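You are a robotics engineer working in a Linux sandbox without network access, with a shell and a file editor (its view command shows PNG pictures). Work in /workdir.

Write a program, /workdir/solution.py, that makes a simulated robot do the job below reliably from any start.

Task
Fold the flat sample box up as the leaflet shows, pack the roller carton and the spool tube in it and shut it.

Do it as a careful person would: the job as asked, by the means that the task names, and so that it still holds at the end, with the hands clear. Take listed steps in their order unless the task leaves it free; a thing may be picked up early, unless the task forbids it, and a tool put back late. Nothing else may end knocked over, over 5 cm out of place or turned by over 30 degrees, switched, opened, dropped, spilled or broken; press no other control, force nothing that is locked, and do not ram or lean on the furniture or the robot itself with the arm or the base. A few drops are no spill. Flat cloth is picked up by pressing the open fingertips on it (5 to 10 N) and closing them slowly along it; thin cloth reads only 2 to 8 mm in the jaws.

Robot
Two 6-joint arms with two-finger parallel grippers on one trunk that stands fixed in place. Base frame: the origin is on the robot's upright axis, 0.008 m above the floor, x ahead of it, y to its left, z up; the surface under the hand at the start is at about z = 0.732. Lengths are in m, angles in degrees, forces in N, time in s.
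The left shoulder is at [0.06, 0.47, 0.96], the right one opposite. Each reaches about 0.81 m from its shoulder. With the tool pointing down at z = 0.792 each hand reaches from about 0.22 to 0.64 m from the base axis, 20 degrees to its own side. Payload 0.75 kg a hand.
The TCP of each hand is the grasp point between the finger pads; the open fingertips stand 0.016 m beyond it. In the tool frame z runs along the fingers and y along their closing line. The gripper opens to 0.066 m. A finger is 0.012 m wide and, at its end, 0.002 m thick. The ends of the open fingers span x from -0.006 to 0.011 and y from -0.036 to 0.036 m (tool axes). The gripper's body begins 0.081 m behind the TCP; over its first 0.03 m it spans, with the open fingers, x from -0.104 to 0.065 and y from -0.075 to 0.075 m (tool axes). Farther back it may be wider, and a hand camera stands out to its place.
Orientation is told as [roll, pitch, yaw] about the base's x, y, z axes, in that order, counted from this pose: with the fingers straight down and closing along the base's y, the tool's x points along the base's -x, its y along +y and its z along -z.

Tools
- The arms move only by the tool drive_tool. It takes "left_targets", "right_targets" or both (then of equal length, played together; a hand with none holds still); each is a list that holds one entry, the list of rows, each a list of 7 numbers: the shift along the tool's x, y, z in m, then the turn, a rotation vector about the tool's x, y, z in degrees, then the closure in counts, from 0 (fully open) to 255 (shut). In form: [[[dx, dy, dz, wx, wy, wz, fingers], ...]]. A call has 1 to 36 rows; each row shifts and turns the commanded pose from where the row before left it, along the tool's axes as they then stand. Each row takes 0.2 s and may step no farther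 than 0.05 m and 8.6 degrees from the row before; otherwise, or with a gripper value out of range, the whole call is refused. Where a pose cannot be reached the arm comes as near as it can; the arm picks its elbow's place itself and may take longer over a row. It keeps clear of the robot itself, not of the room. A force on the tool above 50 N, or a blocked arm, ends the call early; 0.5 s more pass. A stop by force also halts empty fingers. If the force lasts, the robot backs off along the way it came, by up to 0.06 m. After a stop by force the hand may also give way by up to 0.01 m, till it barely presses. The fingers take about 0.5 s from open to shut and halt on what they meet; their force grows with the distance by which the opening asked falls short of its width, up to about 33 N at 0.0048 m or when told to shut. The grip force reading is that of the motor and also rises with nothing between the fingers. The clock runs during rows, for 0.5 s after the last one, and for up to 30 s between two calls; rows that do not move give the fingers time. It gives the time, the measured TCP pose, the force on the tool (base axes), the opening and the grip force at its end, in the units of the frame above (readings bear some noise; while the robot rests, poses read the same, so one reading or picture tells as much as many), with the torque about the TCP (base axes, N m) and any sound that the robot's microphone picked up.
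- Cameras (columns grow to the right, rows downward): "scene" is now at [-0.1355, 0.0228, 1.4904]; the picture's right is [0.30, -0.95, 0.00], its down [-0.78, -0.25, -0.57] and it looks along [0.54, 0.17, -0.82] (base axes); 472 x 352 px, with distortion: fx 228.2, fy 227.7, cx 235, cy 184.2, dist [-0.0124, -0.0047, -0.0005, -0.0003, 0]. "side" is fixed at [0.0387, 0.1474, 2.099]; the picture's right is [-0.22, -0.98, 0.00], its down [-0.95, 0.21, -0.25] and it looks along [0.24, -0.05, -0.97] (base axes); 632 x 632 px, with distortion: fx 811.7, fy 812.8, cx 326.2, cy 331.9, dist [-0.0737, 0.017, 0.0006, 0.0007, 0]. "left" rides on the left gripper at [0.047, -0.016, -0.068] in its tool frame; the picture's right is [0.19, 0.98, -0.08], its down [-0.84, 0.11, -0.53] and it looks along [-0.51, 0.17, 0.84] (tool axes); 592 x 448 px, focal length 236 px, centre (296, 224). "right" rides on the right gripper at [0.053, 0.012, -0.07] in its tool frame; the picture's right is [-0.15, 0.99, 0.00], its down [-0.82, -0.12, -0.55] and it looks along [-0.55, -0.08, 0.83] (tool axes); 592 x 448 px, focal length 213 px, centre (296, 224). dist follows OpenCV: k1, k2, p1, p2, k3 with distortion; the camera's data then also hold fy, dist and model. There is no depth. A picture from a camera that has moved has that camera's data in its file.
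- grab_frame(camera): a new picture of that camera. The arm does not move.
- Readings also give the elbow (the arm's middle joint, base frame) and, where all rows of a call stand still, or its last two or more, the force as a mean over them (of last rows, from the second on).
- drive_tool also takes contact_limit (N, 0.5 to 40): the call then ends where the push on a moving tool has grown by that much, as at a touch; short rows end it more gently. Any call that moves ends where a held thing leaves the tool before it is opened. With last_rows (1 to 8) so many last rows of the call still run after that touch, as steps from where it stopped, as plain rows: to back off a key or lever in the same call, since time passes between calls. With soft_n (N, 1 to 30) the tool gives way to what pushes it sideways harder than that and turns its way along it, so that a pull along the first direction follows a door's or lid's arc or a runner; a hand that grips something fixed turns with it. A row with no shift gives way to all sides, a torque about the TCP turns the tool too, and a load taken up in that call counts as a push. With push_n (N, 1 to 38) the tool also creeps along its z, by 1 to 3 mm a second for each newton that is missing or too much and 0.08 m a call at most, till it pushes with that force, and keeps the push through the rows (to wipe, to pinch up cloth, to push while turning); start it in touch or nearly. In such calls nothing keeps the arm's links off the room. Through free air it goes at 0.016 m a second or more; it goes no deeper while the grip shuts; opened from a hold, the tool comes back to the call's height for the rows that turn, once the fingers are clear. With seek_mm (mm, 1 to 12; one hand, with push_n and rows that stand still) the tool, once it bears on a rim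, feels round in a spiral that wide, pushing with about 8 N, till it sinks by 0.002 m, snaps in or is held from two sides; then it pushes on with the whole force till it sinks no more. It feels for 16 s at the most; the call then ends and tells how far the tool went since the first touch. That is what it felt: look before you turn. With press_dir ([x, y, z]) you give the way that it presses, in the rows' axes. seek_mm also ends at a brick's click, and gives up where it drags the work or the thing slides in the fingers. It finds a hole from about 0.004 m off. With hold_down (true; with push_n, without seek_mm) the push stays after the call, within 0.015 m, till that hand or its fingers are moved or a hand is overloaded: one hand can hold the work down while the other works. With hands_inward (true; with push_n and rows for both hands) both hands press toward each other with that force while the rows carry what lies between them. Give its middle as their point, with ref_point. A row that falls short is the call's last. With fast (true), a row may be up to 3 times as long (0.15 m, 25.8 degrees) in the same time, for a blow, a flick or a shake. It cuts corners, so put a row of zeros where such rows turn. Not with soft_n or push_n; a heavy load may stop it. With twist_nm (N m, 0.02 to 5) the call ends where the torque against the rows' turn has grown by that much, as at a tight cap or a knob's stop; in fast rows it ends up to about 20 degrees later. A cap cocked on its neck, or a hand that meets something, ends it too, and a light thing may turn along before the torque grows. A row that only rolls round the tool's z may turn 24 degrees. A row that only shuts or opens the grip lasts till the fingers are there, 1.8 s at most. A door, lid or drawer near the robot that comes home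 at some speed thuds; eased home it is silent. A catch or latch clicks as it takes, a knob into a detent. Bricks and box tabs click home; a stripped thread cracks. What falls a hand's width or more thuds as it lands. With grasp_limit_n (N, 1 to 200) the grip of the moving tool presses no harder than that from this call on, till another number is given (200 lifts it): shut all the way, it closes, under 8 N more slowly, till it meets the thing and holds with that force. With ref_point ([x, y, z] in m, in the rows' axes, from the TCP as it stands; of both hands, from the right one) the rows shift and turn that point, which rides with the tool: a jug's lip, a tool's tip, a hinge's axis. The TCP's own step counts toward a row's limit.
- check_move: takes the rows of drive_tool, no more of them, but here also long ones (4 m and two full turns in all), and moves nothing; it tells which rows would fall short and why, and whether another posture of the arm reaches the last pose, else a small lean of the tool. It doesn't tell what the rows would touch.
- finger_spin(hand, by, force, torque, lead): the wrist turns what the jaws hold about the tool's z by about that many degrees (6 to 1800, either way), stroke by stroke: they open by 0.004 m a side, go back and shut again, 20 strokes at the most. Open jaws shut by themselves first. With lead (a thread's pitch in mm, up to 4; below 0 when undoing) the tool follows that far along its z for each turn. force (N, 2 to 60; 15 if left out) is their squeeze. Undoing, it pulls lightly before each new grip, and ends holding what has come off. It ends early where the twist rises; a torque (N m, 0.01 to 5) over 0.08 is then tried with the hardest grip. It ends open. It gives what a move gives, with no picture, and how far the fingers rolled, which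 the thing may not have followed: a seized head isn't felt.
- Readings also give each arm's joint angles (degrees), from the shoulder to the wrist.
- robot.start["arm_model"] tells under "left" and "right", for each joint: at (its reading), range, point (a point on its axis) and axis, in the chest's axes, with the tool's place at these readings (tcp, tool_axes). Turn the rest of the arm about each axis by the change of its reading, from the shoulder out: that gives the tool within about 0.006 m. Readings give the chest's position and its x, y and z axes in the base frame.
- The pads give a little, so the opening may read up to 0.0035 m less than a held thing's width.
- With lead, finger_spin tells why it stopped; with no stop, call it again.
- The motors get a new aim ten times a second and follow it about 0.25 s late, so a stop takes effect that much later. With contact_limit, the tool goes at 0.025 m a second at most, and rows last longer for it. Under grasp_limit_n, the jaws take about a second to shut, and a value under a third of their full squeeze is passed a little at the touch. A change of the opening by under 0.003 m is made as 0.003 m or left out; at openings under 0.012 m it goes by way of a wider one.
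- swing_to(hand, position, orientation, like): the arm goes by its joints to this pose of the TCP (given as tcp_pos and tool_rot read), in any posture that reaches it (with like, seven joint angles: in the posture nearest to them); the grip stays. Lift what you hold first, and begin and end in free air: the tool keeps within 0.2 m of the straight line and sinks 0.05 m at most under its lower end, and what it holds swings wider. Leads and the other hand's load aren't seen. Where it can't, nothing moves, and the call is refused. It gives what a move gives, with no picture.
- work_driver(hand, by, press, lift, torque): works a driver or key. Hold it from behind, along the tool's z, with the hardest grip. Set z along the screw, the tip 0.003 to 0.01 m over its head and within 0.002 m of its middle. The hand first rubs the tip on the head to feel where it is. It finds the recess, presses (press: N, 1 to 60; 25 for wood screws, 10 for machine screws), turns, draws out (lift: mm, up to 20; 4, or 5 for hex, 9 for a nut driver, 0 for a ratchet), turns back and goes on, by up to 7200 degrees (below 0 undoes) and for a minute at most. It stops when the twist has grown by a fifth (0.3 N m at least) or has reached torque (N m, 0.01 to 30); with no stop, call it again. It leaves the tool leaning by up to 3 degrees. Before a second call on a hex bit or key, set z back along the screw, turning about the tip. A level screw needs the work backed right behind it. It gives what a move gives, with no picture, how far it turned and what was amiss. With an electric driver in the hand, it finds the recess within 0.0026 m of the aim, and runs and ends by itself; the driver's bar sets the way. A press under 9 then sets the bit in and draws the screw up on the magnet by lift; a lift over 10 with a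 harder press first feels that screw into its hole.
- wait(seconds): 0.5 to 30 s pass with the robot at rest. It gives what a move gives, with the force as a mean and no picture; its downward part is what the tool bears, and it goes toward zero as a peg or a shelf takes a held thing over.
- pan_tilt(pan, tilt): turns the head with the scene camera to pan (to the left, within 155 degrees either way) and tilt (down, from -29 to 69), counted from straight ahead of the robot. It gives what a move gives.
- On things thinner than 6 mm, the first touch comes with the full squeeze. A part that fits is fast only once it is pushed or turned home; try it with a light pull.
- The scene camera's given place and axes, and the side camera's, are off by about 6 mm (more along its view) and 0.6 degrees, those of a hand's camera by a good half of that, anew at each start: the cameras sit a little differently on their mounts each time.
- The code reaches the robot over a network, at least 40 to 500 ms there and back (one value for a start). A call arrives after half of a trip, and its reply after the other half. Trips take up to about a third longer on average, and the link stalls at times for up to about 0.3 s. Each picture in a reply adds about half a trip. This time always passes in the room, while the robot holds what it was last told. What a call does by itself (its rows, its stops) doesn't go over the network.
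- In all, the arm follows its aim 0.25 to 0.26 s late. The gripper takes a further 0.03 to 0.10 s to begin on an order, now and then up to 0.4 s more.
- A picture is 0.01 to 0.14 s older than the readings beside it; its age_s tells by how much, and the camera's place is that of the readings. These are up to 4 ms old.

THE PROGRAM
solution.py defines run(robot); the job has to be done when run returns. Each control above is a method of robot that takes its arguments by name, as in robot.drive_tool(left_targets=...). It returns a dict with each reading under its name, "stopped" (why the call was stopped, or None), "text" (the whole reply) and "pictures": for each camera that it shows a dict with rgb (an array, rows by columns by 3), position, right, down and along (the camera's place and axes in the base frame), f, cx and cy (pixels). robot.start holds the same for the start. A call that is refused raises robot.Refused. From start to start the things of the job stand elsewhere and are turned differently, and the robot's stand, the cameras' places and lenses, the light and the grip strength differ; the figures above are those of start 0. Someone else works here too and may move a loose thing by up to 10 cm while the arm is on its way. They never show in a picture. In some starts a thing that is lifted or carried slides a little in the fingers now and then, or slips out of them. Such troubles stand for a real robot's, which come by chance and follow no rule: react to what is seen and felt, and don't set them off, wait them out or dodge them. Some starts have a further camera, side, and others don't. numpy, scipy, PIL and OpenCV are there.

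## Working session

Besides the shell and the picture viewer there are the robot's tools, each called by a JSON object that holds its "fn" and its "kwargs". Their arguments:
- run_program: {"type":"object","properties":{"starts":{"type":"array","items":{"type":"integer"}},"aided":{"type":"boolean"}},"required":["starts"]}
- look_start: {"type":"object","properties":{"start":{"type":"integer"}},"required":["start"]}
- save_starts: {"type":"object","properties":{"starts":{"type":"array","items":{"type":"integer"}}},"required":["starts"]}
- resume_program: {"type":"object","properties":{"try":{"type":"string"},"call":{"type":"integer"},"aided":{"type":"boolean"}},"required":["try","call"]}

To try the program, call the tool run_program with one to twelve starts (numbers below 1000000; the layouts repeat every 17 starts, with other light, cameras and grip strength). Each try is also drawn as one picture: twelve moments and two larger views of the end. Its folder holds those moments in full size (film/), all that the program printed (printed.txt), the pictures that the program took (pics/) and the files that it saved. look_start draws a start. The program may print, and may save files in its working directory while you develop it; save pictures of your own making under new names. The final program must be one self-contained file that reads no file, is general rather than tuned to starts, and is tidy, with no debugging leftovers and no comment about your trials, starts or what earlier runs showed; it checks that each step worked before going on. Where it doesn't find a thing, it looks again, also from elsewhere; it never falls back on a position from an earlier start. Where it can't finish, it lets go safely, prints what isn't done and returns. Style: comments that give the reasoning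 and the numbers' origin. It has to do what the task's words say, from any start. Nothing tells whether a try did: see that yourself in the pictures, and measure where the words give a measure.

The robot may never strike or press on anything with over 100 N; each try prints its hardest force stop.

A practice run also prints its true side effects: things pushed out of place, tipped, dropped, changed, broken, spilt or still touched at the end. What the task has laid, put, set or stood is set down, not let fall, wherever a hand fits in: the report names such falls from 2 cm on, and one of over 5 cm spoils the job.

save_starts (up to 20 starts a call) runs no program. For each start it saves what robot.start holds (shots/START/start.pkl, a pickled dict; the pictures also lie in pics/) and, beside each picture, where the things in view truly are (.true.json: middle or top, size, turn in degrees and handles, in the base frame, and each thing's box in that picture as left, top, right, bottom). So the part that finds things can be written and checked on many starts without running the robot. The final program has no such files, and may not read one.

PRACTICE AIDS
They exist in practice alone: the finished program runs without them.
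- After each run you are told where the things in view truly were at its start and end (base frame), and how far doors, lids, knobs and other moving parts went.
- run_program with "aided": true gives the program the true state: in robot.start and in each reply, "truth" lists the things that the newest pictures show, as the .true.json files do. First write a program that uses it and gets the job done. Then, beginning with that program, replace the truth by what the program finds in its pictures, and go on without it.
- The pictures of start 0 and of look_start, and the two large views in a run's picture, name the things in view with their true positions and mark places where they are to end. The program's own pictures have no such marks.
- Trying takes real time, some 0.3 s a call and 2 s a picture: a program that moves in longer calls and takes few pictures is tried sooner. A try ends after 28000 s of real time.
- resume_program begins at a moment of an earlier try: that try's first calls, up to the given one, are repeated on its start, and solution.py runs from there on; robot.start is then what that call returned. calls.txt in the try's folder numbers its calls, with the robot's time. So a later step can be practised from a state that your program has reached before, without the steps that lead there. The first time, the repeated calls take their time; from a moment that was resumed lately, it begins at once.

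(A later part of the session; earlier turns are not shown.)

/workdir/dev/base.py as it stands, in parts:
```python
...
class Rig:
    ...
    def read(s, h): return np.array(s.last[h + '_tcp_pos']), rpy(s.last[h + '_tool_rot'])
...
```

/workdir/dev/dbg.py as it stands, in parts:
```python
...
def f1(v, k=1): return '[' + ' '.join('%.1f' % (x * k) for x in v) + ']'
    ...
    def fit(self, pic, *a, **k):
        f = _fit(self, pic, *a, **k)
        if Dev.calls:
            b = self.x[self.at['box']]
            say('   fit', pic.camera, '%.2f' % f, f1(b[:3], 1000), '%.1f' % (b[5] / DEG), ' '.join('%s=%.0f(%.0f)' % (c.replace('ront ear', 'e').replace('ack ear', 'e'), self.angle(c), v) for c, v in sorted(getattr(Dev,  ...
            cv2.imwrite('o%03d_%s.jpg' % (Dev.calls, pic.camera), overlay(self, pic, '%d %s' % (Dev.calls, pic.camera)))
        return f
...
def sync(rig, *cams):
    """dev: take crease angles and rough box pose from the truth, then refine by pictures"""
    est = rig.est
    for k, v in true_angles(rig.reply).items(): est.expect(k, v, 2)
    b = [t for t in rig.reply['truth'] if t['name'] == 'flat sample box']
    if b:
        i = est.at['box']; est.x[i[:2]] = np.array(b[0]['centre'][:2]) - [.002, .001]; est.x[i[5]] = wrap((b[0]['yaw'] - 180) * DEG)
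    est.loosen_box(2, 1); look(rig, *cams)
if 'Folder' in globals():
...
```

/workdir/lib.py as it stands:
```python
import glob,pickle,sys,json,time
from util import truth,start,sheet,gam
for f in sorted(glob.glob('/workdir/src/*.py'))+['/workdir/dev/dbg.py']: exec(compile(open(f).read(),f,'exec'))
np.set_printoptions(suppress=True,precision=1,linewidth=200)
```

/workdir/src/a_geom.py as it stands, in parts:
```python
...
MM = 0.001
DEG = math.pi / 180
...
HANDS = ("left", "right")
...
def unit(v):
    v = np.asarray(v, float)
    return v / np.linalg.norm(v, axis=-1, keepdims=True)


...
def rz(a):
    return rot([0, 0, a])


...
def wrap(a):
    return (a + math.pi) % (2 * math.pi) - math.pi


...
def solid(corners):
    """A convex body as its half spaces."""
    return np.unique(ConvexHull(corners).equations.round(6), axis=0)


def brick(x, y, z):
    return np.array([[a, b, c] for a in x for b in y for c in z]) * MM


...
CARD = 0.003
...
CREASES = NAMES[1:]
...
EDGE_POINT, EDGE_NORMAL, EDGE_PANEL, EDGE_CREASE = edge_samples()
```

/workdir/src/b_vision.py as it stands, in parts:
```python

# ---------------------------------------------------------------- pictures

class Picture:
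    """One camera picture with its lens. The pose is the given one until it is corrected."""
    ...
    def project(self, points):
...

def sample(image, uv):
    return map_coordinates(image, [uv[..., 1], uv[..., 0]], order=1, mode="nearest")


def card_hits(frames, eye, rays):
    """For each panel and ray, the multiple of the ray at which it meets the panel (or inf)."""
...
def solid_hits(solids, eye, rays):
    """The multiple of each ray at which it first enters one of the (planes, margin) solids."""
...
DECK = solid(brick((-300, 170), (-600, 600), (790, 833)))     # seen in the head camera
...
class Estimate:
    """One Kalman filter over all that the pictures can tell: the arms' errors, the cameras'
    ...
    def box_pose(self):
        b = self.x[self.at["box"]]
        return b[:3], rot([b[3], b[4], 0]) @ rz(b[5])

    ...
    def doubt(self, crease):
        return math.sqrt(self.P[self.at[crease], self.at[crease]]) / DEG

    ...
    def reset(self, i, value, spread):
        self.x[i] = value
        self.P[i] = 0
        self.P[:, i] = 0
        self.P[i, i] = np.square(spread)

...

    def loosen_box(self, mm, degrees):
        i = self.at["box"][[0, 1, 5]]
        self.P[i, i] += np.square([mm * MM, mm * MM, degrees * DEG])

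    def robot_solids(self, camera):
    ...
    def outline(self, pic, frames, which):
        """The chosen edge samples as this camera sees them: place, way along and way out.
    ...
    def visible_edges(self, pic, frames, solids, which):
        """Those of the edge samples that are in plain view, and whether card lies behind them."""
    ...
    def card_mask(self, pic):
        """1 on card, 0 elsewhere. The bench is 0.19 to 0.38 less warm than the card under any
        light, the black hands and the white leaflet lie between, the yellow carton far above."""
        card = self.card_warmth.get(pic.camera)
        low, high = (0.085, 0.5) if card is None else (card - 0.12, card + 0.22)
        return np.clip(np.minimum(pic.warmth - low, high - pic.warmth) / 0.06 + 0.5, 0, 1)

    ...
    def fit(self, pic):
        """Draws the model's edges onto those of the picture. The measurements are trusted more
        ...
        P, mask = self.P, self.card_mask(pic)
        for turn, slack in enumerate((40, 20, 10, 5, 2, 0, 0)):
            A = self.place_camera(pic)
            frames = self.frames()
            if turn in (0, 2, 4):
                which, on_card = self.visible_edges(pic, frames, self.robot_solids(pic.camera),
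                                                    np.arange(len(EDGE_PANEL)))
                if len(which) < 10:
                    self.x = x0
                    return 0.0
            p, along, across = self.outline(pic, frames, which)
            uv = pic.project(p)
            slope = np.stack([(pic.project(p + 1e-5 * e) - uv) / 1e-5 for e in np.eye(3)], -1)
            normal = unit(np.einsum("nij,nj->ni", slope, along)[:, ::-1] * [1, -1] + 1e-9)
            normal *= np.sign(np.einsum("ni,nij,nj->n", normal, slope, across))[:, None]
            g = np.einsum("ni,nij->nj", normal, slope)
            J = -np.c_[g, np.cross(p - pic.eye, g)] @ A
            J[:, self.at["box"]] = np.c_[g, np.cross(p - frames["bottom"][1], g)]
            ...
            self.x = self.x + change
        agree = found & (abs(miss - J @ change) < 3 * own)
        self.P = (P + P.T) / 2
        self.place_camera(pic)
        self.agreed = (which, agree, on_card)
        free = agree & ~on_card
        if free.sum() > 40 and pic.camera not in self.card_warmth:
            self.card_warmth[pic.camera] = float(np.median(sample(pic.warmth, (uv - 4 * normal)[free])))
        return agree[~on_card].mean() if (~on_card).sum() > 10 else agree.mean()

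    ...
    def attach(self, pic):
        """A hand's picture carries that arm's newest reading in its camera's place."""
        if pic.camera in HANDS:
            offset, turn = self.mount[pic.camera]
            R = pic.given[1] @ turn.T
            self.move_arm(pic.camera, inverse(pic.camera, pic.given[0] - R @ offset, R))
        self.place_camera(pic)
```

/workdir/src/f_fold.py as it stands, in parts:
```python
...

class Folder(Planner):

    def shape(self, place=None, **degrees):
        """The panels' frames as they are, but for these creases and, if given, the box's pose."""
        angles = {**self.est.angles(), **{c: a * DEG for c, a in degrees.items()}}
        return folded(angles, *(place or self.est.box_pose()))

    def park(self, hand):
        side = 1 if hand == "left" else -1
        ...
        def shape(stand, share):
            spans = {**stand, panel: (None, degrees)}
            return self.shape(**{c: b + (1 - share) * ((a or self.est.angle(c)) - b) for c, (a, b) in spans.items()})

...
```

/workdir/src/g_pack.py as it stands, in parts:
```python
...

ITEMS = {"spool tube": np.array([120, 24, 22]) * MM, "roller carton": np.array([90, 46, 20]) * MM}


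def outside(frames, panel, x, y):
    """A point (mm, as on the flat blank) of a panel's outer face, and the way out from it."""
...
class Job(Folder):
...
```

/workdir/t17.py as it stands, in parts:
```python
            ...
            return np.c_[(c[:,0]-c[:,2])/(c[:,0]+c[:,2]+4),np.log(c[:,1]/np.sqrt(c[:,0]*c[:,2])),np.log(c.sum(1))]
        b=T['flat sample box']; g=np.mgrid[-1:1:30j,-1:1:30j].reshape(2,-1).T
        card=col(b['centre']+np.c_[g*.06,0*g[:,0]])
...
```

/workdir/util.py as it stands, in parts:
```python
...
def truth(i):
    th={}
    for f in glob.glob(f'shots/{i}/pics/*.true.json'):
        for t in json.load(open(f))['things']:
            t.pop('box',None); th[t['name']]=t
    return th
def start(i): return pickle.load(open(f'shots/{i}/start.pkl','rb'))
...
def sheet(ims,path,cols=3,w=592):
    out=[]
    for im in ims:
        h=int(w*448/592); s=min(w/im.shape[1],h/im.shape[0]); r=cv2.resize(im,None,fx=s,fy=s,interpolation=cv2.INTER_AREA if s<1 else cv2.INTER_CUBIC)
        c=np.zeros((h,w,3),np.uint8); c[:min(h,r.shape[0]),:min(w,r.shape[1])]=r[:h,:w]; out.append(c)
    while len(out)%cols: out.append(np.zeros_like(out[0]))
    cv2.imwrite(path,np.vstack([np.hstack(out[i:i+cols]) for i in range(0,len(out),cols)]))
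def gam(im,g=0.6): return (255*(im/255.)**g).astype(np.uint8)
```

```bash
cd /workdir && python3 - <<'E'
s=open('src/b_vision.py').read()
s=s.replace('''

def sample(image, uv):''','''
    def rays(self, uv):
        lens = np.array([[self.focal[0], 0, self.centre[0]], [0, self.focal[1], self.centre[1]], [0, 0, 1]])
        xy = cv2.undistortPoints(uv[:, None].astype(float), lens, self.dist)[:, 0]
        return np.c_[xy, np.ones(len(xy))] @ self.axes.T


def sample(image, uv):''')
open('src/b_vision.py','w').write(s)
s=open('src/g_pack.py').read()
s=s.replace('''ITEMS = {"spool tube": np.array([120, 24, 22]) * MM, "roller carton": np.array([90, 46, 20]) * MM}


''','')
open('src/g_pack.py','w').write(s)
E
cat > src/e_look.py <<'E'


# ---------------------------------------------------------------- finding things

ITEMS = {"spool tube": np.array([120, 24, 22]) * MM, "roller carton": np.array([90, 46, 20]) * MM}
# The leaflet is an A3 sheet that leans back on an easel: its corners from the middle of its foot.
LEAFLET = np.array([[0, -210, 0], [0, 210, 0], [135, 210, 265], [135, -210, 265]]) * MM


def placed(points, place, height):
    """Points of a thing that stands at place = (x, y, yaw)."""
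    return points @ rz(place[2]).T + [place[0], place[1], height]


def item_corners(name):
    return brick((-500, 500), (-500, 500), (0, 1000)) * ITEMS[name]


def rim(corners, count, width):
    """Pairs of points to the inside and the outside of a rectangle's edges."""
    share = (np.arange(count)[:, None] + 0.5) / count
    edges = [(a + share * (b - a), unit(corners.mean(0) - (a + b) / 2)) for a, b in zip(corners, np.roll(corners, -1, 0))]
    return [np.vstack([p + side * width * inward for p, inward in edges]) for side in (1, -1)]


def climb(score, x, steps, halvings):
    """Compass search for the highest score."""
    x, best = np.array(x, float), score(x)
    for k in range(halvings):
        for _ in range(12):
            before = best
            for step in np.diag(steps) / 2 ** k:
                for trial in (x + step, x - step):
                    if (value := score(trial)) > best:
                        x, best = trial, value
                        break
            if best == before:
                break
    return x, best


class View:
    """The rays of a picture that the robot does not hide, on a grid of every so many pixels."""

    def __init__(self, pic, solids, step):
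        self.pic, self.step = pic, step
        grid = np.stack(np.meshgrid(*(np.arange(0, n, step) for n in pic.size)), -1)
        rays = pic.rays(grid.reshape(-1, 2))
        self.free = np.isinf(solid_hits(solids, pic.eye, rays)).reshape(grid.shape[:2])
        self.uv, self.rays = grid[self.free], rays[self.free.ravel()]

    def of(self, image):
        return image[self.uv[:, 1], self.uv[:, 0]]

    def on_level(self, height):
        return self.pic.eye + self.rays * ((height - self.pic.eye[2]) / np.minimum(self.rays[:, 2:], -1e-6))

    def find_outline(self, image, outline, height, turns):
        """The place within the arms' reach at which an outline is highest in this image against
        its surroundings, and that contrast (1 at most). outline(width) gives the point pairs."""
        def contrast(xy, turn, pairs):
            values = []
            for points in pairs:
                uv = self.pic.project(placed(points, (0, 0, turn), height) + np.c_[xy, 0 * xy[:, 0]][:, None])
                u, v = np.clip(uv + 0.5, 0, self.pic.size - 1).astype(int).transpose(2, 0, 1)
                values.append(np.where(self.free[v // self.step, u // self.step], image[v, u], np.nan))
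            return np.nan_to_num(np.clip(values[0] - values[1], -1, 1), nan=0.3).mean(1)
        grid, wide = np.mgrid[0.18:0.85:0.016, -0.5:0.6:0.016].reshape(2, -1).T, outline(0.014)
        coarse = [contrast(grid, turn * DEG, wide) for turn in turns]
        found = []
        for k in np.argsort([-c.max() for c in coarse])[:4]:
            place = [*grid[coarse[k].argmax()], turns[k] * DEG]
            fine = [np.vstack(p) for p in zip(*map(outline, (0.003, 0.006, 0.012)))]
            found.append(climb(lambda p: contrast(np.array([p[:2]]), p[2], fine)[0], place, [0.008, 0.008, 4 * DEG], 4))
        return max(found, key=lambda f: f[1])


def card_outline(est, pic, width):
    """Point pairs across the box's outline as it is now folded, from the middle of its bottom."""
    frames = est.frames()
    which, on_card = est.visible_edges(pic, frames, [], np.arange(0, len(EDGE_PANEL), 7))
    p, _, across = est.outline(pic, frames, which[~on_card])
    axes, middle = frames["bottom"]
    return [(p + side * width * across - middle) @ axes for side in (-1, 1)]


def bench_outline(view, around_blank, height):
    """The convex part of the bench's top that is in view, found by the colour beside the blank."""
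    pic, cell = view.pic, 0.01
    uv = pic.project(around_blank[solid_hits([(DECK, 0.01)], pic.eye, around_blank - pic.eye) > 1])
    warmth, light = (np.median(sample(image, uv)) for image in (pic.warmth, pic.light))
    like = (abs(cv2.blur(pic.warmth, (3, 3)) - warmth) < 0.05) & (abs(pic.light - light) < 0.4)
    cells = np.mgrid[0:100, -70:70].transpose(1, 2, 0) * cell
    u, v = np.clip(pic.project(np.dstack([cells, np.full(cells.shape[:2], height)])), 0, pic.size - 1).astype(int).transpose(2, 0, 1)
    top = cv2.morphologyEx((like[v, u] & view.free[v // view.step, u // view.step]).astype(np.uint8), cv2.MORPH_OPEN, np.ones((4, 4)))
    patches = cv2.connectedComponents(top)[1]
    beside = np.clip(around_blank[:, :2] / cell + [0.5, 70.5], 0, [99, 139]).astype(int)
    points = np.r_[cells[np.isin(patches, patches[tuple(beside.T)]) & (top > 0)]]
    return ConvexHull(points).equations, warmth
E
cat > t18.py <<'E'
from lib import *
ALL=sorted(int(d.split('/')[1]) for d in glob.glob('shots/*')); ims=[]
for i in ALL:
    s=start(i); T=truth(i); est=Estimate(s); t0=time.time()
    pic=Picture('scene',s['pictures']['scene']); view=View(pic,est.robot_solids('scene'),2)
    est.x[est.at['box'][:3]]=[.4,0,.742]
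    pl,c=view.find_outline(pic.warmth/.15,functools.partial(card_outline,est,pic),.742,range(-180,180,6))
    est.x[est.at['box'][[0,1,5]]]=pl; q=est.fit(pic); b=T['flat sample box']; x=est.x[est.at['box']]
    view=View(pic,est.robot_solids('scene'),2); h=x[2]-CARD/2
    lf,c2=view.find_outline(pic.light/.4,functools.partial(rim,LEAFLET,10),h,range(-90,91,6))
    bench,warm=bench_outline(view,placed(card_outline(est,pic,.025)[1],x[[0,1,5]],x[2]),h)
    out='%d blank %.2f %.2f %s %.1f leaf %.2f %s'%(i,c,q,f1(x[:3]-b['centre'],1000),wrap(x[5]-(b['yaw']-180)*DEG)/DEG,c2,f1(lf*[1,1,.0573],1000))
    im=s['pictures']['scene']['rgb'][...,::-1].copy()
    for n in ITEMS:
        col=(warm-pic.warmth)/.15 if 'tube' in n else (pic.warmth-warm)/.3
        top=item_corners(n)[[1,3,7,5]]
        def o(w): return rim(top*[1,1,.6],6,.003)[0],rim(top*[1,1,.6],6,.008+w)[1]
        p,c=view.find_outline(np.clip(col,0,1),o,h,range(0,180,12))
        out+=' %.2f %s'%(c,f1(np.r_[p[:2]-T[n]['centre'][:2],wrap(2*(p[2]-T[n]['yaw']*DEG))*.0286],1000))
        cv2.polylines(im,[pic.project(placed(top,p,h)).round().astype(np.int32)],True,(0,0,255))
    print(out,'%.1fs'%(time.time()-t0))
    cv2.polylines(im,[pic.project(placed(LEAFLET,lf,h)).round().astype(np.int32)],True,(0,0,255))
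    g=np.mgrid[0:1:.004,-.7:.7:.004].reshape(2,-1).T; d=(g@bench[:,:2].T+bench[:,2]).max(1); g=g[abs(d)<.002]
    for u in pic.project(np.c_[g,np.full(len(g),h)]).round().astype(int): cv2.circle(im,tuple(u),0,(0,255,0))
    c=pic.project(np.array([.5,0,.78])).astype(int); im=cv2.getRectSubPix(im,(320,240),(float(c[0]),float(c[1])))
    cv2.putText(im,str(i),(5,230),0,.6,(0,255,255),2); ims.append(im)
sheet(ims,'v/a.png',5,330)
E
python3 t18.py
```

```text
0 blank 0.54 0.85 [-6.7 -5.4 7.8] 0.5 leaf 0.55 [581.0 -104.0 -5.5] 0.68 [-19.0 -13.0 6.5] 0.65 [-10.0 -4.0 6.0] 3.9s
1 blank 0.65 0.89 [6.7 -1.3 0.7] 0.5 leaf 0.71 [576.0 -201.0 -12.0] 0.58 [-7.0 -5.0 1.5] 0.75 [8.0 -1.0 -2.0] 3.6s
2 blank 0.54 0.87 [-3.2 -15.3 5.0] 0.4 leaf 0.79 [438.0 -427.0 -43.0] 0.60 [-9.0 -6.0 6.0] 0.67 [-9.0 -16.0 2.0] 3.4s
3 blank 0.63 0.90 [7.1 1.0 -5.3] -0.2 leaf 0.66 [582.0 -148.0 8.0] 0.51 [-77.0 17.0 26.0] 0.55 [4.0 -1.0 5.0] 3.5s
4 blank 0.73 0.89 [-17.0 -0.0 2.7] -0.5 leaf 0.60 [650.0 -126.0 -14.0] 0.65 [-24.0 -10.0 -1.0] 0.58 [-31.0 -9.0 -4.5] 3.6s
5 blank 0.61 0.90 [-4.3 -5.0 0.0] -0.1 leaf 0.77 [432.0 -300.0 -42.5] 0.59 [-11.0 -2.0 11.0] 0.53 [-31.0 -274.0 -34.9] 3.5s
6 blank 0.63 0.91 [1.5 -7.9 9.0] -0.3 leaf 0.59 [608.0 -136.0 -12.0] 0.74 [-2.0 -7.0 -2.5] 0.67 [3.0 -6.0 7.0] 3.7s
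7 blank 0.71 0.91 [-2.8 -5.3 7.8] -0.4 leaf 0.53 [729.0 -166.0 -9.0] 0.74 [-13.0 -11.0 -4.0] 0.64 [-11.0 -6.0 -0.5] 3.8s
8 blank 0.66 0.90 [9.5 -6.3 1.0] -0.2 leaf 0.50 [675.0 -201.0 -9.0] 0.70 [7.0 -12.0 -3.0] 0.57 [-2.0 -13.0 0.5] 3.5s
9 blank 0.83 0.92 [1.7 1.3 -1.5] 0.5 leaf 0.65 [641.0 -200.0 4.0] 0.67 [-1.0 -0.0 -6.5] 0.65 [4.0 2.0 -7.0] 3.8s
10 blank 0.61 0.93 [3.2 3.8 1.8] 0.6 leaf 0.63 [654.0 -102.0 -4.5] 0.76 [-3.0 3.0 -2.5] 0.68 [1.0 3.0 6.0] 3.7s
11 blank 0.82 0.92 [7.5 12.2 0.5] 0.0 leaf 0.67 [595.0 -260.0 -12.0] 0.67 [-9.0 10.0 -1.0] 0.61 [8.0 13.0 10.0] 3.6s
12 blank 0.69 0.89 [9.0 5.9 -3.9] 0.0 leaf 0.49 [607.0 -264.0 12.0] 0.77 [-2.0 8.0 -3.0] 0.71 [10.0 8.0 3.0] 3.6s
13 blank 0.61 0.88 [3.3 -7.3 -1.6] -0.3 leaf 0.50 [593.0 -277.0 -2.0] 0.46 [-12.0 -9.0 2.0] 0.58 [9.0 -5.0 -0.5] 3.7s
14 blank 0.63 0.87 [-9.4 -0.6 6.6] 0.1 leaf 0.65 [624.0 26.0 1.0] 0.50 [-74.0 -40.0 11.5] 0.68 [-8.0 -5.0 -3.5] 3.8s
15 blank 0.63 0.91 [-11.4 8.7 -4.5] 0.3 leaf 0.57 [678.0 23.0 0.0] 0.73 [-18.0 -1.0 5.0] 0.68 [-26.0 -3.0 2.0] 3.6s
16 blank 0.69 0.88 [7.8 -2.5 -1.4] -0.2 leaf 0.51 [614.0 -24.0 6.0] 0.60 [-71.0 -6.0 1.0] 0.69 [6.0 -3.0 -1.0] 3.6s
17 blank 0.56 0.86 [3.8 -6.9 4.9] -0.1 leaf 0.54 [587.0 -104.0 -6.0] 0.71 [-3.0 -14.0 3.0] 0.65 [0.0 -11.0 3.0] 3.7s
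19 blank 0.55 0.88 [2.1 -13.6 0.2] 0.4 leaf 0.80 [440.0 -429.0 -42.0] 0.68 [2.0 -10.0 4.0] 0.79 [1.0 -13.0 3.0] 3.8s
22 blank 0.58 0.82 [-13.4 3.5 8.5] -0.2 leaf 0.85 [426.0 -288.0 -45.0] 0.63 [-15.0 1.0 5.0] 0.64 [-26.0 2.0 4.0] 3.6s
105 blank 0.54 0.90 [4.4 9.0 -2.3] -0.9 leaf 0.57 [585.0 -140.0 6.0] 0.58 [3.0 6.0 -3.0] 0.57 [6.0 9.0 2.0] 3.8s
1003 blank 0.54 0.87 [-7.6 -4.7 1.6] -0.3 leaf 0.65 [581.0 -102.0 -8.0] 0.74 [-15.0 -9.0 4.5] 0.65 [-6.0 -3.0 6.5] 3.8s
5011 blank 0.71 0.83 [6.3 13.3 2.7] 0.1 leaf 0.48 [619.0 -245.0 -8.0] 0.43 [76.0 72.0 27.0] 0.57 [15.0 19.0 1.5] 3.8s
77777 blank 0.55 0.88 [12.7 -15.8 0.9] 0.3 leaf 0.82 [452.0 -433.0 -42.0] 0.68 [4.0 -8.0 11.0] 0.74 [13.0 -14.0 0.5] 3.7s
123456 blank 0.58 0.87 [1.5 -3.5 8.1] 0.2 leaf 0.78 [437.0 -414.0 -43.0] 0.66 [-8.0 8.0 12.5] 0.78 [-1.0 -2.0 -1.0] 3.1s
```

View /workdir/v/a.png

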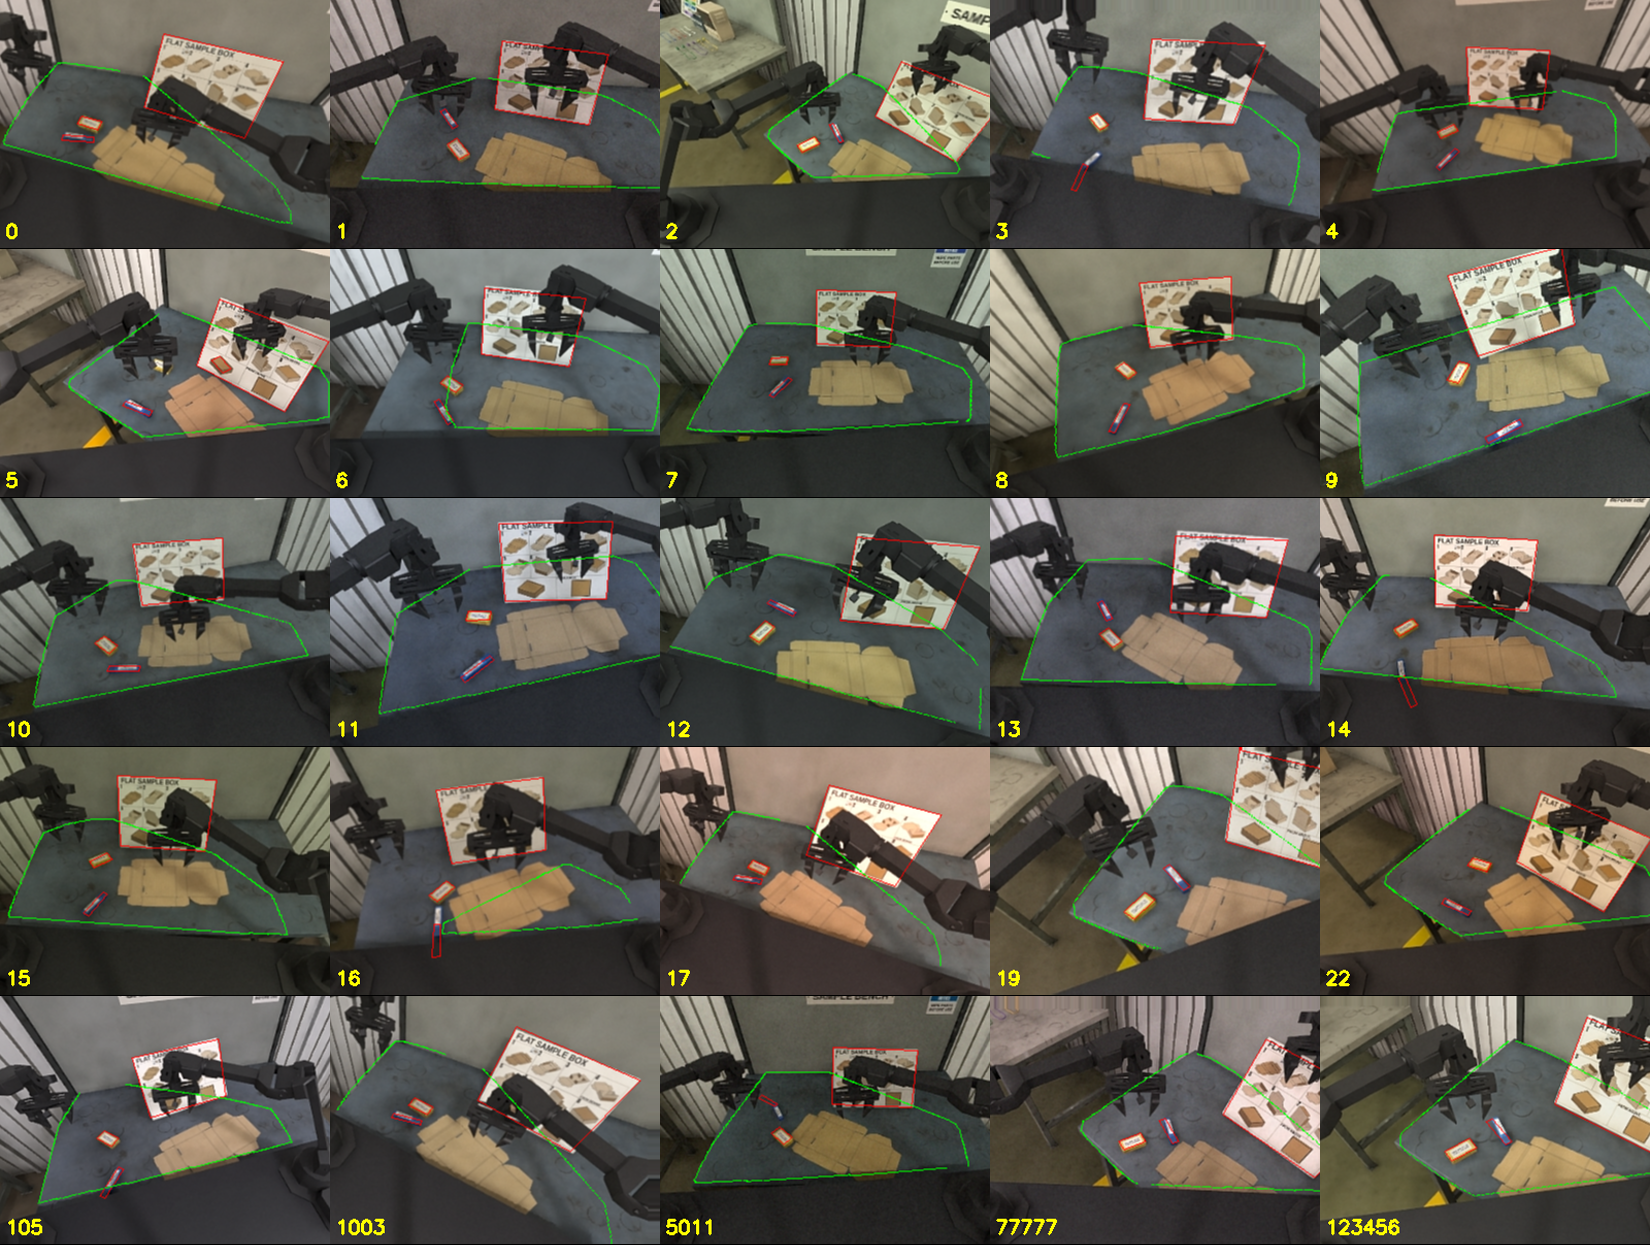

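```bash
cd /workdir && python3 - <<'E'
s=open('src/e_look.py').read()
s=s[:s.index('def bench_outline')]+'''def bench_outline(view, beside_blank, height):
    """The edges of what is in view of the bench's top, found by the colour beside the blank."""
    pic = view.pic
    uv = pic.project(beside_blank[solid_hits([(DECK, 0.01)], pic.eye, beside_blank - pic.eye) > 1])
    warmth, light = (np.median(sample(image, uv)) for image in (pic.warmth, pic.light))
    like = (abs(cv2.blur(pic.warmth, (3, 3)) - warmth) < 0.05) & (abs(pic.light - light) < 0.4)
    cells = np.mgrid[0.1:1:0.01, -0.7:0.7:0.01, height:height:1j][..., 0].transpose(1, 2, 0)
    top = cv2.morphologyEx(np.uint8(view.at(like, cells) == 1), cv2.MORPH_OPEN, np.ones((4, 4)))
    # The blank and the items cut the top into patches with gaps of less than 0.1 m.
    patches = cv2.connectedComponents(cv2.dilate(top, np.ones((9, 9))))[1] * top
    return ConvexHull(cells[patches == np.bincount(patches[top > 0]).argmax(), :2]).equations


class Surveyor(Planner):
    """Keeps track of where the box, the two items, the leaflet and the bench are."""

    def __init__(self, robot):
        super().__init__(robot)
        self.items, self.bench_edges = {}, None

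    def off_bench(self, points):
        return (points[..., :2] @ self.bench_edges[:, :2].T + self.bench_edges[:, 2]).max(-1)

    def view(self, camera):
        pic = self.picture(camera)
        return View(pic, self.est.robot_solids(camera), 4 if camera in HANDS else 2)

    def put_item(self, name, place, height):
        self.items[name] = (np.array(place), height)
        self.obstacles[name] = solid(placed(item_corners(name), place, height))

    def find_item(self, name, view, height):
        """Lays the item's silhouette on its colour and its white label. Tells whether it fits."""
        pic = view.pic
        ground = view.on_level(height + 0.01)
        on_card = np.isfinite(card_hits(self.est.frames(), pic.eye, view.rays).min(0))
        on_bench = (self.off_bench(ground) < 0.03) & np.isinf(solid_hits([(self.obstacles["leaflet"], 0.01)], pic.eye, view.rays))
        if (on_bench & ~on_card).sum() < 50:
            return False
        warmth, light = view.of(pic.warmth), view.of(pic.light)
        yellow = view.of(np.log((pic.rgb[..., 1] + 4) / (pic.rgb[..., 2] + 4)))
        warmth, light, yellow = (v - np.median(v[on_bench & ~on_card]) for v in (warmth, light, yellow))
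        card = [np.median(v[on_card]) if on_card.sum() > 50 else usual for v, usual in ((warmth, 0.27), (yellow, 0.3))]
        colours = {"spool tube": warmth < -0.12, "roller carton": yellow > card[1] + 0.14}
        label = (light > 0.3) & (warmth < card[0] - 0.08)
        votes = np.select([colours[name], sum(colours.values()) > 0, label | (warmth > 0.15) & ~on_card], [1, -0.7, 0.6], -0.7)
        seeds = ground[colours[name] & on_bench, :2]
        if len(seeds) < 4:
            return False
        seed = max(seeds[::1 + len(seeds) // 100], key=lambda s: (np.linalg.norm(seeds - s, axis=1) < 0.04).sum())
        near = np.linalg.norm(ground[:, :2] - seed, axis=1) < 0.15
        rays, votes, planes = view.rays[near], votes[near], solid(item_corners(name))

        def covered(place):
            R = rz(place[2])
            return np.isfinite(solid_hits([(planes, 0)], (pic.eye - [*place[:2], height]) @ R, rays @ R))
        starts = [[*placed(np.array([along, 0, 0]), (*seed, turn), 0)[:2], turn]
                  for turn in np.arange(0, 180, 15) * DEG for along in (-0.04, 0, 0.04)]
        starts.sort(key=lambda place: -votes[covered(place)].sum())
        place, score = max((climb(lambda p: votes[covered(p)].sum(), s, [0.012, 0.012, 12 * DEG], 5) for s in starts[:4]),
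                           key=lambda found: found[1])
        whole = cv2.contourArea(cv2.convexHull(np.float32(pic.project(placed(item_corners(name), place, height))))) / view.step ** 2
        self.last = (score / max(covered(place).sum(), 1), covered(place).sum() / whole)
        fits = covered(place).sum() > 0.5 * whole and score > 0.45 * covered(place).sum()
        if fits:
            self.put_item(name, place, height)
        return fits

    def find_box(self, view, turns):
        """Seeks the box, folded as it is, all over the bench in a fixed camera's picture."""
        est, i = self.est, self.est.at["box"][[0, 1, 5]]
        place, contrast = view.find_outline(view.pic.warmth / 0.15, functools.partial(card_outline, est, view.pic),
                                            est.box_pose()[0][2], turns)
        if contrast > 0.42:
            est.reset(i, place, [0.012, 0.012, 3 * DEG])
        return contrast > 0.42

    def match_silhouettes(self, views, creases):
        """Finds the box's place and these creases' angles roughly, however wrong they were."""
        est, votes = self.est, []
        for view in views:
            vote = 2 * view.of(est.card_mask(view.pic)) - 1
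            vote[(self.off_bench(view.on_level(self.bench())) > 0) & (vote > 0)] = 0.1       # the floor is brown too
            vote[np.isfinite(solid_hits([(s, 0.004) for s in self.obstacles.values()], view.pic.eye, view.rays))] = 0
            near = np.linalg.norm(np.cross(unit(view.rays), est.box_pose()[0] - view.pic.eye), axis=1) < 0.38
            keep = np.flatnonzero(near & (vote != 0))[::3]
            votes.append((view.pic.eye, view.rays[keep], vote[keep]))
        i = np.array([*est.at["box"][[0, 1, 5]], *(est.at[c] for c in creases)])
        before, steps = est.x[i], np.array([0.016, 0.016] + [6 * DEG] * (1 + len(creases)))

        def score(x):
            est.x[i] = x
            frames = est.frames()
            return (sum(v[np.isfinite(card_hits(frames, eye, rays).min(0))].sum() for eye, rays, v in votes)
                    - 2 * np.log1p(((x - before) / steps) ** 2).sum())
        x, best = climb(score, before, steps, 3)
        for k in range(3, len(x)):
            x = max([x] + [np.r_[x[:k], a * DEG, x[k + 1:]] for a in range(0, 111, 10)], key=score)
        x, best = climb(score, x, steps / 2, 3)
        if best > score(before) + 25:
            est.reset(i, x, np.maximum(np.sqrt(est.P[i, i]), steps / 3))

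    def try_fit(self, views):
        """Fits the edges in the pictures; takes that back unless most of them agree."""
        est = self.est
        before, agree, total = (est.x.copy(), est.P.copy()), 0, 0
        for view in views:
            share, count = est.fit(view.pic)
            agree, total = agree + share * count, total + count
        self.last = agree / max(total, 1)
        if agree <= 0.6 * total:
            est.x, est.P = before
        return agree > 0.6 * total

    def look(self, *cameras):
        """Brings the estimate of the box up to date. Tells whether the pictures bear it out."""
        est = self.est
        views = [self.view(camera) for camera in cameras]
        unsure = [c for c in CREASES if est.doubt(c) > 5]
        est.loosen_box()
        self.match_silhouettes(views, unsure)
        if self.try_fit(views):
            return True
        before = (est.x.copy(), est.P.copy())
        views.insert(0, self.view("scene"))
        if self.find_box(views[0], est.x[est.at["box"][5]] / DEG + np.arange(-42, 43, 6)):
            self.match_silhouettes(views, unsure)
            if self.try_fit(views):
                return True
        est.x, est.P = before
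        return False
'''
s=s.replace('''    def on_level(self''','''    def at(self, image, points):
        """The image's values where these points are seen, nan where the robot hides them."""
        u, v = np.moveaxis(np.clip(self.pic.project(points) + 0.5, 0, self.pic.size - 1).astype(int), -1, 0)
        return np.where(self.free[v // self.step, u // self.step], image[v, u], np.nan)

    def on_level(self''')
a=s.index('            values = []'); b=s.index('        grid, wide =')
s=s[:a]+'''            inner, outer = (self.at(image, placed(p, (0, 0, turn), height) + np.c_[xy, 0 * xy[:, 0]][:, None]) for p in pairs)
            return np.nan_to_num(np.clip(inner - outer, -1, 1), nan=0.3).mean(1)
'''+s[b:]
open('src/e_look.py','w').write(s)
s=open('src/b_vision.py').read()
s=s.replace('''    def loosen_box(self, mm, degrees):
        i = self.at["box"][[0, 1, 5]]
        self.P[i, i] += np.square([mm * MM, mm * MM, degrees * DEG])
''','''    def loosen_box(self):
        """Any touch may have shifted the box a little, and creases creep once they are bent."""
        i, creases = self.at["box"][[0, 1, 5]], self.at["creases"]
        self.P[i, i] += np.square([2.5 * MM, 2.5 * MM, 1.2 * DEG])
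        floor = np.where(self.x[creases] > 4 * DEG, 2.5 * DEG, 0.8 * DEG) ** 2
        self.P[creases, creases] = np.maximum(self.P[creases, creases], floor)
''')
s=s.replace('''                    self.x = x0
                    return 0.0''','''                    self.x = x0
                    return 0.0, 0''').replace('''        return agree[~on_card].mean() if (~on_card).sum() > 10 else agree.mean()''','''        return free.sum() / max((~on_card).sum(), 1), (~on_card).sum()''')
open('src/b_vision.py','w').write(s)
s=open('src/f_fold.py').read().replace('class Folder(Planner)','class Folder(Surveyor)')
open('src/f_fold.py','w').write(s)
s=open('dev/dbg.py').read().replace("'%.2f' % f,","'%.2f' % f[0],").replace('est.loosen_box(2, 1)','est.loosen_box()')
open('dev/dbg.py','w').write(s)
E
cat > t19.py <<'E'
from lib import *
ALL=sorted(int(d.split('/')[1]) for d in glob.glob('shots/*')); ims=[]
class R: pass
for i in ALL:
    r=R(); r.start=s=start(i); T=truth(i); rig=Job(r); est=rig.est
    def picture(c):
        p=Picture(c,s['pictures'][c]); est.attach(p); return p
    rig.picture=picture
    est.x[est.at['box'][:3]]=[.4,0,.742]; v=rig.view('scene'); rig.find_box(v,range(-90,90,6)); rig.try_fit([v]); v=rig.view('scene'); x=est.x[est.at['box']]; h=rig.bench()
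    lf,c2=v.find_outline(v.pic.light/.4,functools.partial(rim,LEAFLET,10),h,range(-60,31,6))
    rig.obstacles={'leaflet':solid(placed(np.vstack([LEAFLET,LEAFLET[:2]+[.19,0,0]]),lf,h))}
    rig.bench_edges=bench_outline(v,placed(card_outline(est,v.pic,.025)[1],x[[0,1,5]],x[2]),h)
    out='%d'%i; t0=time.time(); off=x[:2]-T['flat sample box']['centre'][:2]
    for cam in ('scene','left'):
        v=rig.view(cam)
        for n in ITEMS:
            rig.last=(0,0); ok=rig.find_item(n,v,h)
            out+=' | %.2f %.2f'%rig.last
            if ok: p=rig.items[n][0]; out+=' %d %d %d'%(*(1000*(p[:2]-T[n]['centre'][:2]-off*(cam=='scene'))),wrap(2*(p[2]-T[n]['yaw']*DEG))*28.6)
    print(out,'%.1fs'%(time.time()-t0))
E
python3 t19.py
```

```text
0 | 0.70 0.99 -2 -2 6 | 0.72 1.02 -4 -3 5 | 0.75 1.00 -7 0 -1 | 0.77 0.93 -9 0 0 0.5s
1 | 0.73 0.87 0 2 0 | 0.63 1.02 3 3 6 | 0.73 1.01 -16 2 4 | 0.73 1.01 -11 -12 3 0.5s
2 | 0.67 1.01 -3 2 -1 | 0.73 1.05 -4 2 1 | 0.78 0.85 -3 1 0 | 0.57 1.00 -176 107 78 0.5s
3 | 0.46 0.82 3 -6 6 | 0.68 1.07 -3 0 5 | 0.77 0.24 | 0.78 1.02 5 -22 -1 0.4s
4 | 0.78 1.03 -2 -5 0 | 0.66 1.05 -4 -1 5 | 0.75 1.02 -5 -3 -4 | 0.76 1.01 -11 -19 -2 0.4s
5 | 0.89 0.98 -1 5 1 | 0.91 1.01 -304 224 -79 | 0.83 1.02 -10 2 1 | 0.86 1.03 -313 238 -78 0.4s
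6 | 0.30 1.02 | 0.71 1.04 -1 0 3 | 0.59 1.02 -12 0 4 | 0.76 1.05 -12 5 3 0.4s
7 | 0.81 0.98 -1 -1 0 | 0.76 1.15 4 -2 0 | 0.00 0.00 | 0.71 0.97 -347 429 -8 0.4s
8 | 0.87 1.01 -1 -1 -1 | 0.71 1.04 -4 -1 3 | 0.00 0.00 | 0.00 0.00 0.3s
9 | 0.87 1.03 -4 0 0 | 0.72 1.04 0 0 0 | 0.82 1.00 3 6 3 | 0.77 1.04 0 14 0 0.5s
10 | 0.82 0.99 -5 -1 2 | 0.79 1.02 -163 271 -31 | 0.79 1.02 8 -32 3 | 0.79 1.02 -1 -26 3 0.5s
11 | 0.88 1.01 -8 3 0 | 0.81 1.02 -3 5 0 | 0.82 1.01 -8 8 -4 | 0.80 0.54 -21 -3 -9 0.4s
12 | 0.88 1.01 -2 1 -1 | 0.72 1.07 0 0 2 | 0.87 1.01 25 21 -2 | 0.76 1.02 20 21 0 0.5s
13 | 0.65 1.02 0 -2 3 | 0.80 1.13 -111 392 46 | 0.82 0.89 -12 -2 0 | 0.78 0.99 -9 -3 0 0.4s
14 | 0.19 0.48 | 0.78 1.06 0 -1 -1 | 0.58 0.18 | 0.83 0.48 0.5s
15 | 0.82 1.09 -7 -1 1 | 0.82 1.02 -8 -5 0 | 0.90 0.11 | 0.81 1.02 -10 0 0 0.4s
16 | 0.81 0.99 -6 -2 0 | 0.68 1.03 -1 -6 3 | 0.74 0.47 | 0.74 1.01 1 8 -4 0.5s
17 | 0.57 0.97 0 0 0 | 0.73 1.07 -3 -3 -5 | 0.66 1.00 -7 3 -1 | 0.79 0.55 -9 1 -2 0.5s
19 | 0.75 0.98 -6 2 0 | 0.82 1.02 -4 0 -3 | 0.87 0.33 | 0.60 0.99 -170 108 46 0.5s
22 | 0.72 1.00 -4 -8 0 | 0.73 1.06 -8 -6 4 | 0.00 0.00 | 0.00 0.00 0.3s
105 | 0.72 0.90 2 -3 0 | 0.71 1.08 0 -2 2 | 1.00 0.01 | 0.78 0.95 6 -11 0 0.5s
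1003 | 0.85 0.98 0 0 0 | 0.72 1.06 2 -1 -2 | 0.76 1.00 -8 0 -1 | 0.79 1.02 -9 0 -1 0.5s
5011 | 0.75 0.98 -4 0 -1 | 0.69 1.04 -2 -2 10 | 0.78 0.99 -17 5 0 | 0.77 1.01 -13 4 1 0.4s
77777 | 0.81 1.01 -5 3 1 | 0.75 1.04 -1 0 -2 | 0.94 0.39 | 0.80 1.00 -90 115 16 0.5s
123456 | 0.82 1.05 1 4 0 | 0.69 1.02 -3 0 0 | 0.85 0.47 | 0.76 1.02 -142 139 20 0.6s
```

```bash
cd /workdir && cat > t20.py <<'E'
from lib import *
ims=[]
class R: pass
for i in (5,10,13,6,14,3):
    r=R(); r.start=s=start(i); T=truth(i); rig=Job(r); est=rig.est
    def picture(c):
        p=Picture(c,s['pictures'][c]); est.attach(p); return p
    rig.picture=picture
    est.x[est.at['box'][:3]]=[.4,0,.742]; v=rig.view('scene'); rig.find_box(v,range(-90,90,6)); rig.try_fit([v]); v=rig.view('scene'); x=est.x[est.at['box']]; h=rig.bench()
    rig.bench_edges=bench_outline(v,placed(card_outline(est,v.pic,.025)[1],x[[0,1,5]],x[2]),h); pic=v.pic
    im=gam(s['pictures']['scene']['rgb'][...,::-1].copy(),.7)
    g=np.mgrid[0:1:.004,-.7:.7:.004].reshape(2,-1).T; g=g[abs(rig.off_bench(g))<.002]
    for u in pic.project(np.c_[g,np.full(len(g),h)]).round().astype(int): cv2.circle(im,tuple(u),0,(0,255,0))
    c=pic.project(np.array([.4,.28,.75])).astype(int); im=cv2.getRectSubPix(im,(160,120),(float(c[0]),float(c[1])))
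    ims.append(im)
sheet(ims,'v/a.png',3,480)
E
python3 t20.py
```

```text
(no output)
```

View /workdir/v/a.png

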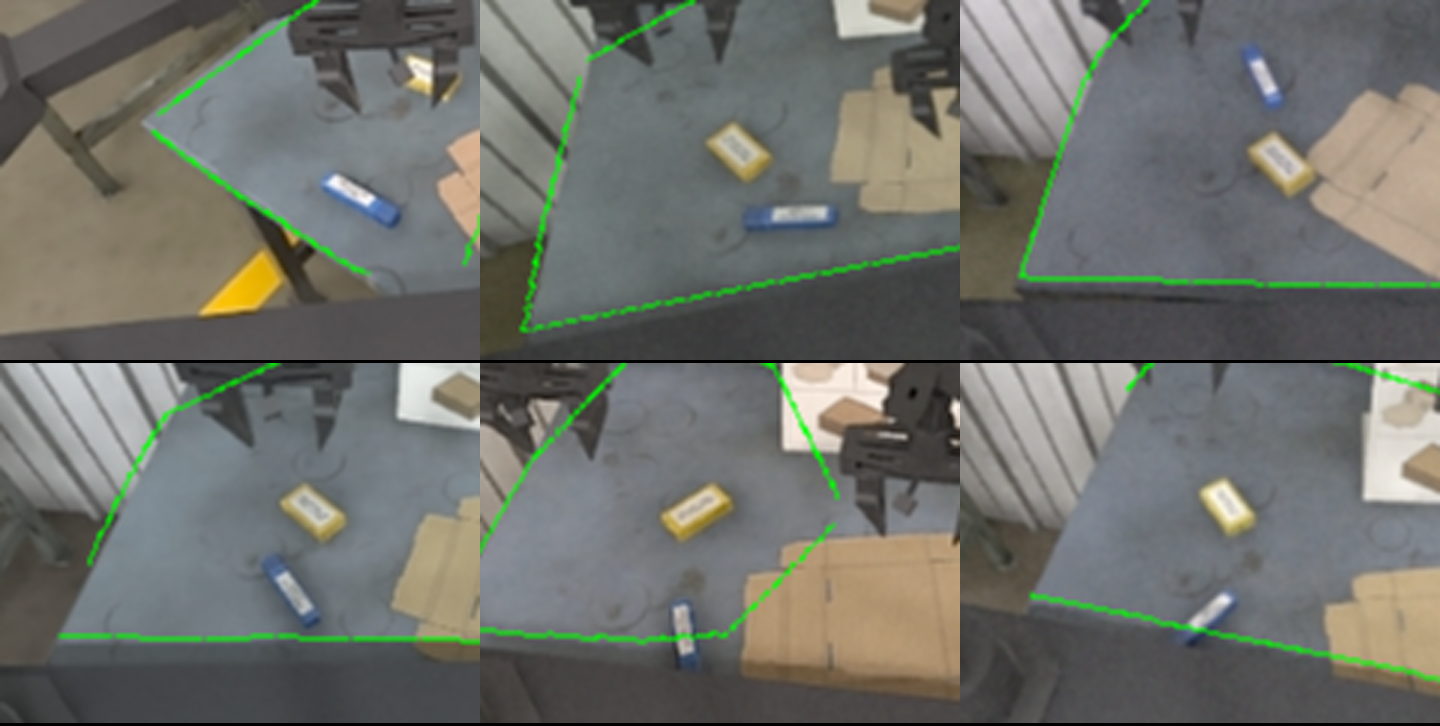

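```bash
cd /workdir && python3 - <<'E'
s=open('src/e_look.py').read()
s=s.replace('''    return ConvexHull(cells[patches == np.bincount(patches[top > 0]).argmax(), :2]).equations
''','''    points = cells[patches == np.bincount(patches[top > 0]).argmax(), :2]
    # Where it runs into the deck's shadow, it is taken to go on under the deck.
    return ConvexHull(np.r_[points, points[points[:, 0] < 0.245] - [0.06, 0]]).equations
''')
s=s.replace('(self.off_bench(ground) < 0.03)','(self.off_bench(ground) < -0.015)')
s=s.replace('''colours = {"spool tube": warmth < -0.12,''','''colours = {"spool tube": warmth < (-0.13 if pic.camera in HANDS else -0.07),''')
s=s.replace('label = (light > 0.3)','label = (light > (0.3 if pic.camera in HANDS else 0.15))')
s=s.replace('''        seeds = ground[colours[name] & on_bench, :2]
''','''        votes[~on_bench & (warmth > 0.1)] = 0                  # there is a yellow stripe on the floor
        seeds = ground[colours[name] & on_bench, :2]
''')
s=s.replace('score > 0.45 * covered','score > 0.4 * covered')
open('src/e_look.py','w').write(s)
E
python3 t19.py | awk '{print}' | cut -c1-110
```

```text
0 | 0.87 1.03 -2 1 0 | 0.72 1.02 -4 -3 5 | 0.73 1.00 -7 1 -1 | 0.77 0.93 -9 0 0 0.5s
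1 | 0.84 0.88 -13 -3 4 | 0.63 1.02 3 3 6 | 0.73 1.01 -16 2 4 | 0.73 1.01 -11 -12 3 0.4s
2 | 0.85 1.05 1 2 2 | 0.73 1.05 -4 2 1 | 0.76 0.85 -3 1 0 | 0.76 1.03 9 6 -1 0.5s
3 | 0.72 0.90 5 -9 -1 | 0.68 1.07 -3 0 5 | 0.64 0.20 | 0.78 1.02 5 -22 -1 0.4s
4 | 0.86 1.06 -3 -7 0 | 0.66 1.05 -4 -1 5 | 0.76 1.00 -5 -3 -4 | 0.76 1.01 -11 -19 -2 0.5s
5 | 0.90 1.05 -4 1 1 | 0.00 0.00 | 0.81 1.02 -10 2 1 | 0.79 1.01 -13 4 4 0.4s
6 | 0.78 0.99 -5 2 0 | 0.71 1.04 -1 0 3 | 0.56 1.00 -13 -2 4 | 0.76 1.05 -12 5 3 0.5s
7 | 0.86 1.06 -2 1 -1 | 0.76 1.15 4 -2 0 | 0.00 0.00 | 0.00 0.00 0.3s
8 | 0.87 1.05 1 -2 -1 | 0.71 1.04 -4 -1 3 | 0.00 0.00 | 0.00 0.00 0.3s
9 | 0.88 1.01 -5 1 -1 | 0.72 1.04 0 0 0 | 0.81 1.00 3 7 3 | 0.77 1.04 0 14 0 0.5s
10 | 0.84 1.22 -2 1 -2 | 0.75 1.07 -4 2 0 | 0.79 1.02 8 -31 3 | 0.79 1.02 -1 -26 3 0.5s
11 | 0.90 1.02 -9 0 0 | 0.81 1.02 -3 5 0 | 0.82 1.01 -8 8 -4 | 0.80 0.54 -21 -3 -9 0.4s
12 | 0.92 1.04 -5 1 1 | 0.72 1.07 0 0 2 | 0.87 1.01 25 21 -2 | 0.76 1.02 20 21 0 0.5s
13 | 0.86 1.07 -6 0 3 | 0.74 1.06 2 -2 0 | 0.81 0.90 -14 -2 0 | 0.78 0.99 -9 -3 0 0.4s
14 | 0.40 0.78 | 0.78 1.06 0 -1 -1 | 0.58 0.18 | 0.83 0.48 0.5s
15 | 0.89 1.08 0 -5 1 | 0.82 1.02 -8 -5 0 | 0.85 0.09 | 0.81 1.02 -10 0 0 0.4s
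16 | 0.85 1.05 -3 -1 -1 | 0.68 1.03 -1 -6 3 | 0.75 0.46 | 0.74 1.01 1 8 -4 0.5s
17 | 0.86 1.07 -1 -2 2 | 0.73 1.07 0 -5 -4 | 0.63 1.00 -7 3 -1 | 0.78 0.55 -9 1 -2 0.5s
19 | 0.86 1.07 -3 4 5 | 0.82 1.02 -4 0 -3 | 0.17 0.99 | 0.81 1.04 11 0 -2 0.5s
22 | 0.88 1.02 0 -4 0 | 0.73 1.06 -8 -6 4 | 0.00 0.00 | 0.00 0.00 0.3s
105 | 0.85 0.92 -1 0 -4 | 0.71 1.08 0 -2 2 | 1.00 0.01 | 0.78 0.95 6 -11 0 0.5s
1003 | 0.88 1.06 1 1 0 | 0.72 1.06 2 -1 -2 | 0.72 1.02 -8 0 -1 | 0.79 1.02 -9 0 -1 0.5s
5011 | 0.80 1.07 2 0 -1 | 0.69 1.04 -2 -2 10 | 0.78 0.97 -19 3 0 | 0.77 1.01 -13 4 1 0.4s
77777 | 0.86 1.04 1 6 2 | 0.75 1.04 -1 0 -2 | 0.91 0.39 | 0.78 1.01 12 4 0 0.5s
123456 | 0.89 1.01 -2 5 2 | 0.69 1.02 -3 0 0 | 0.85 0.46 | 0.76 1.02 5 -3 -2 0.5s
```

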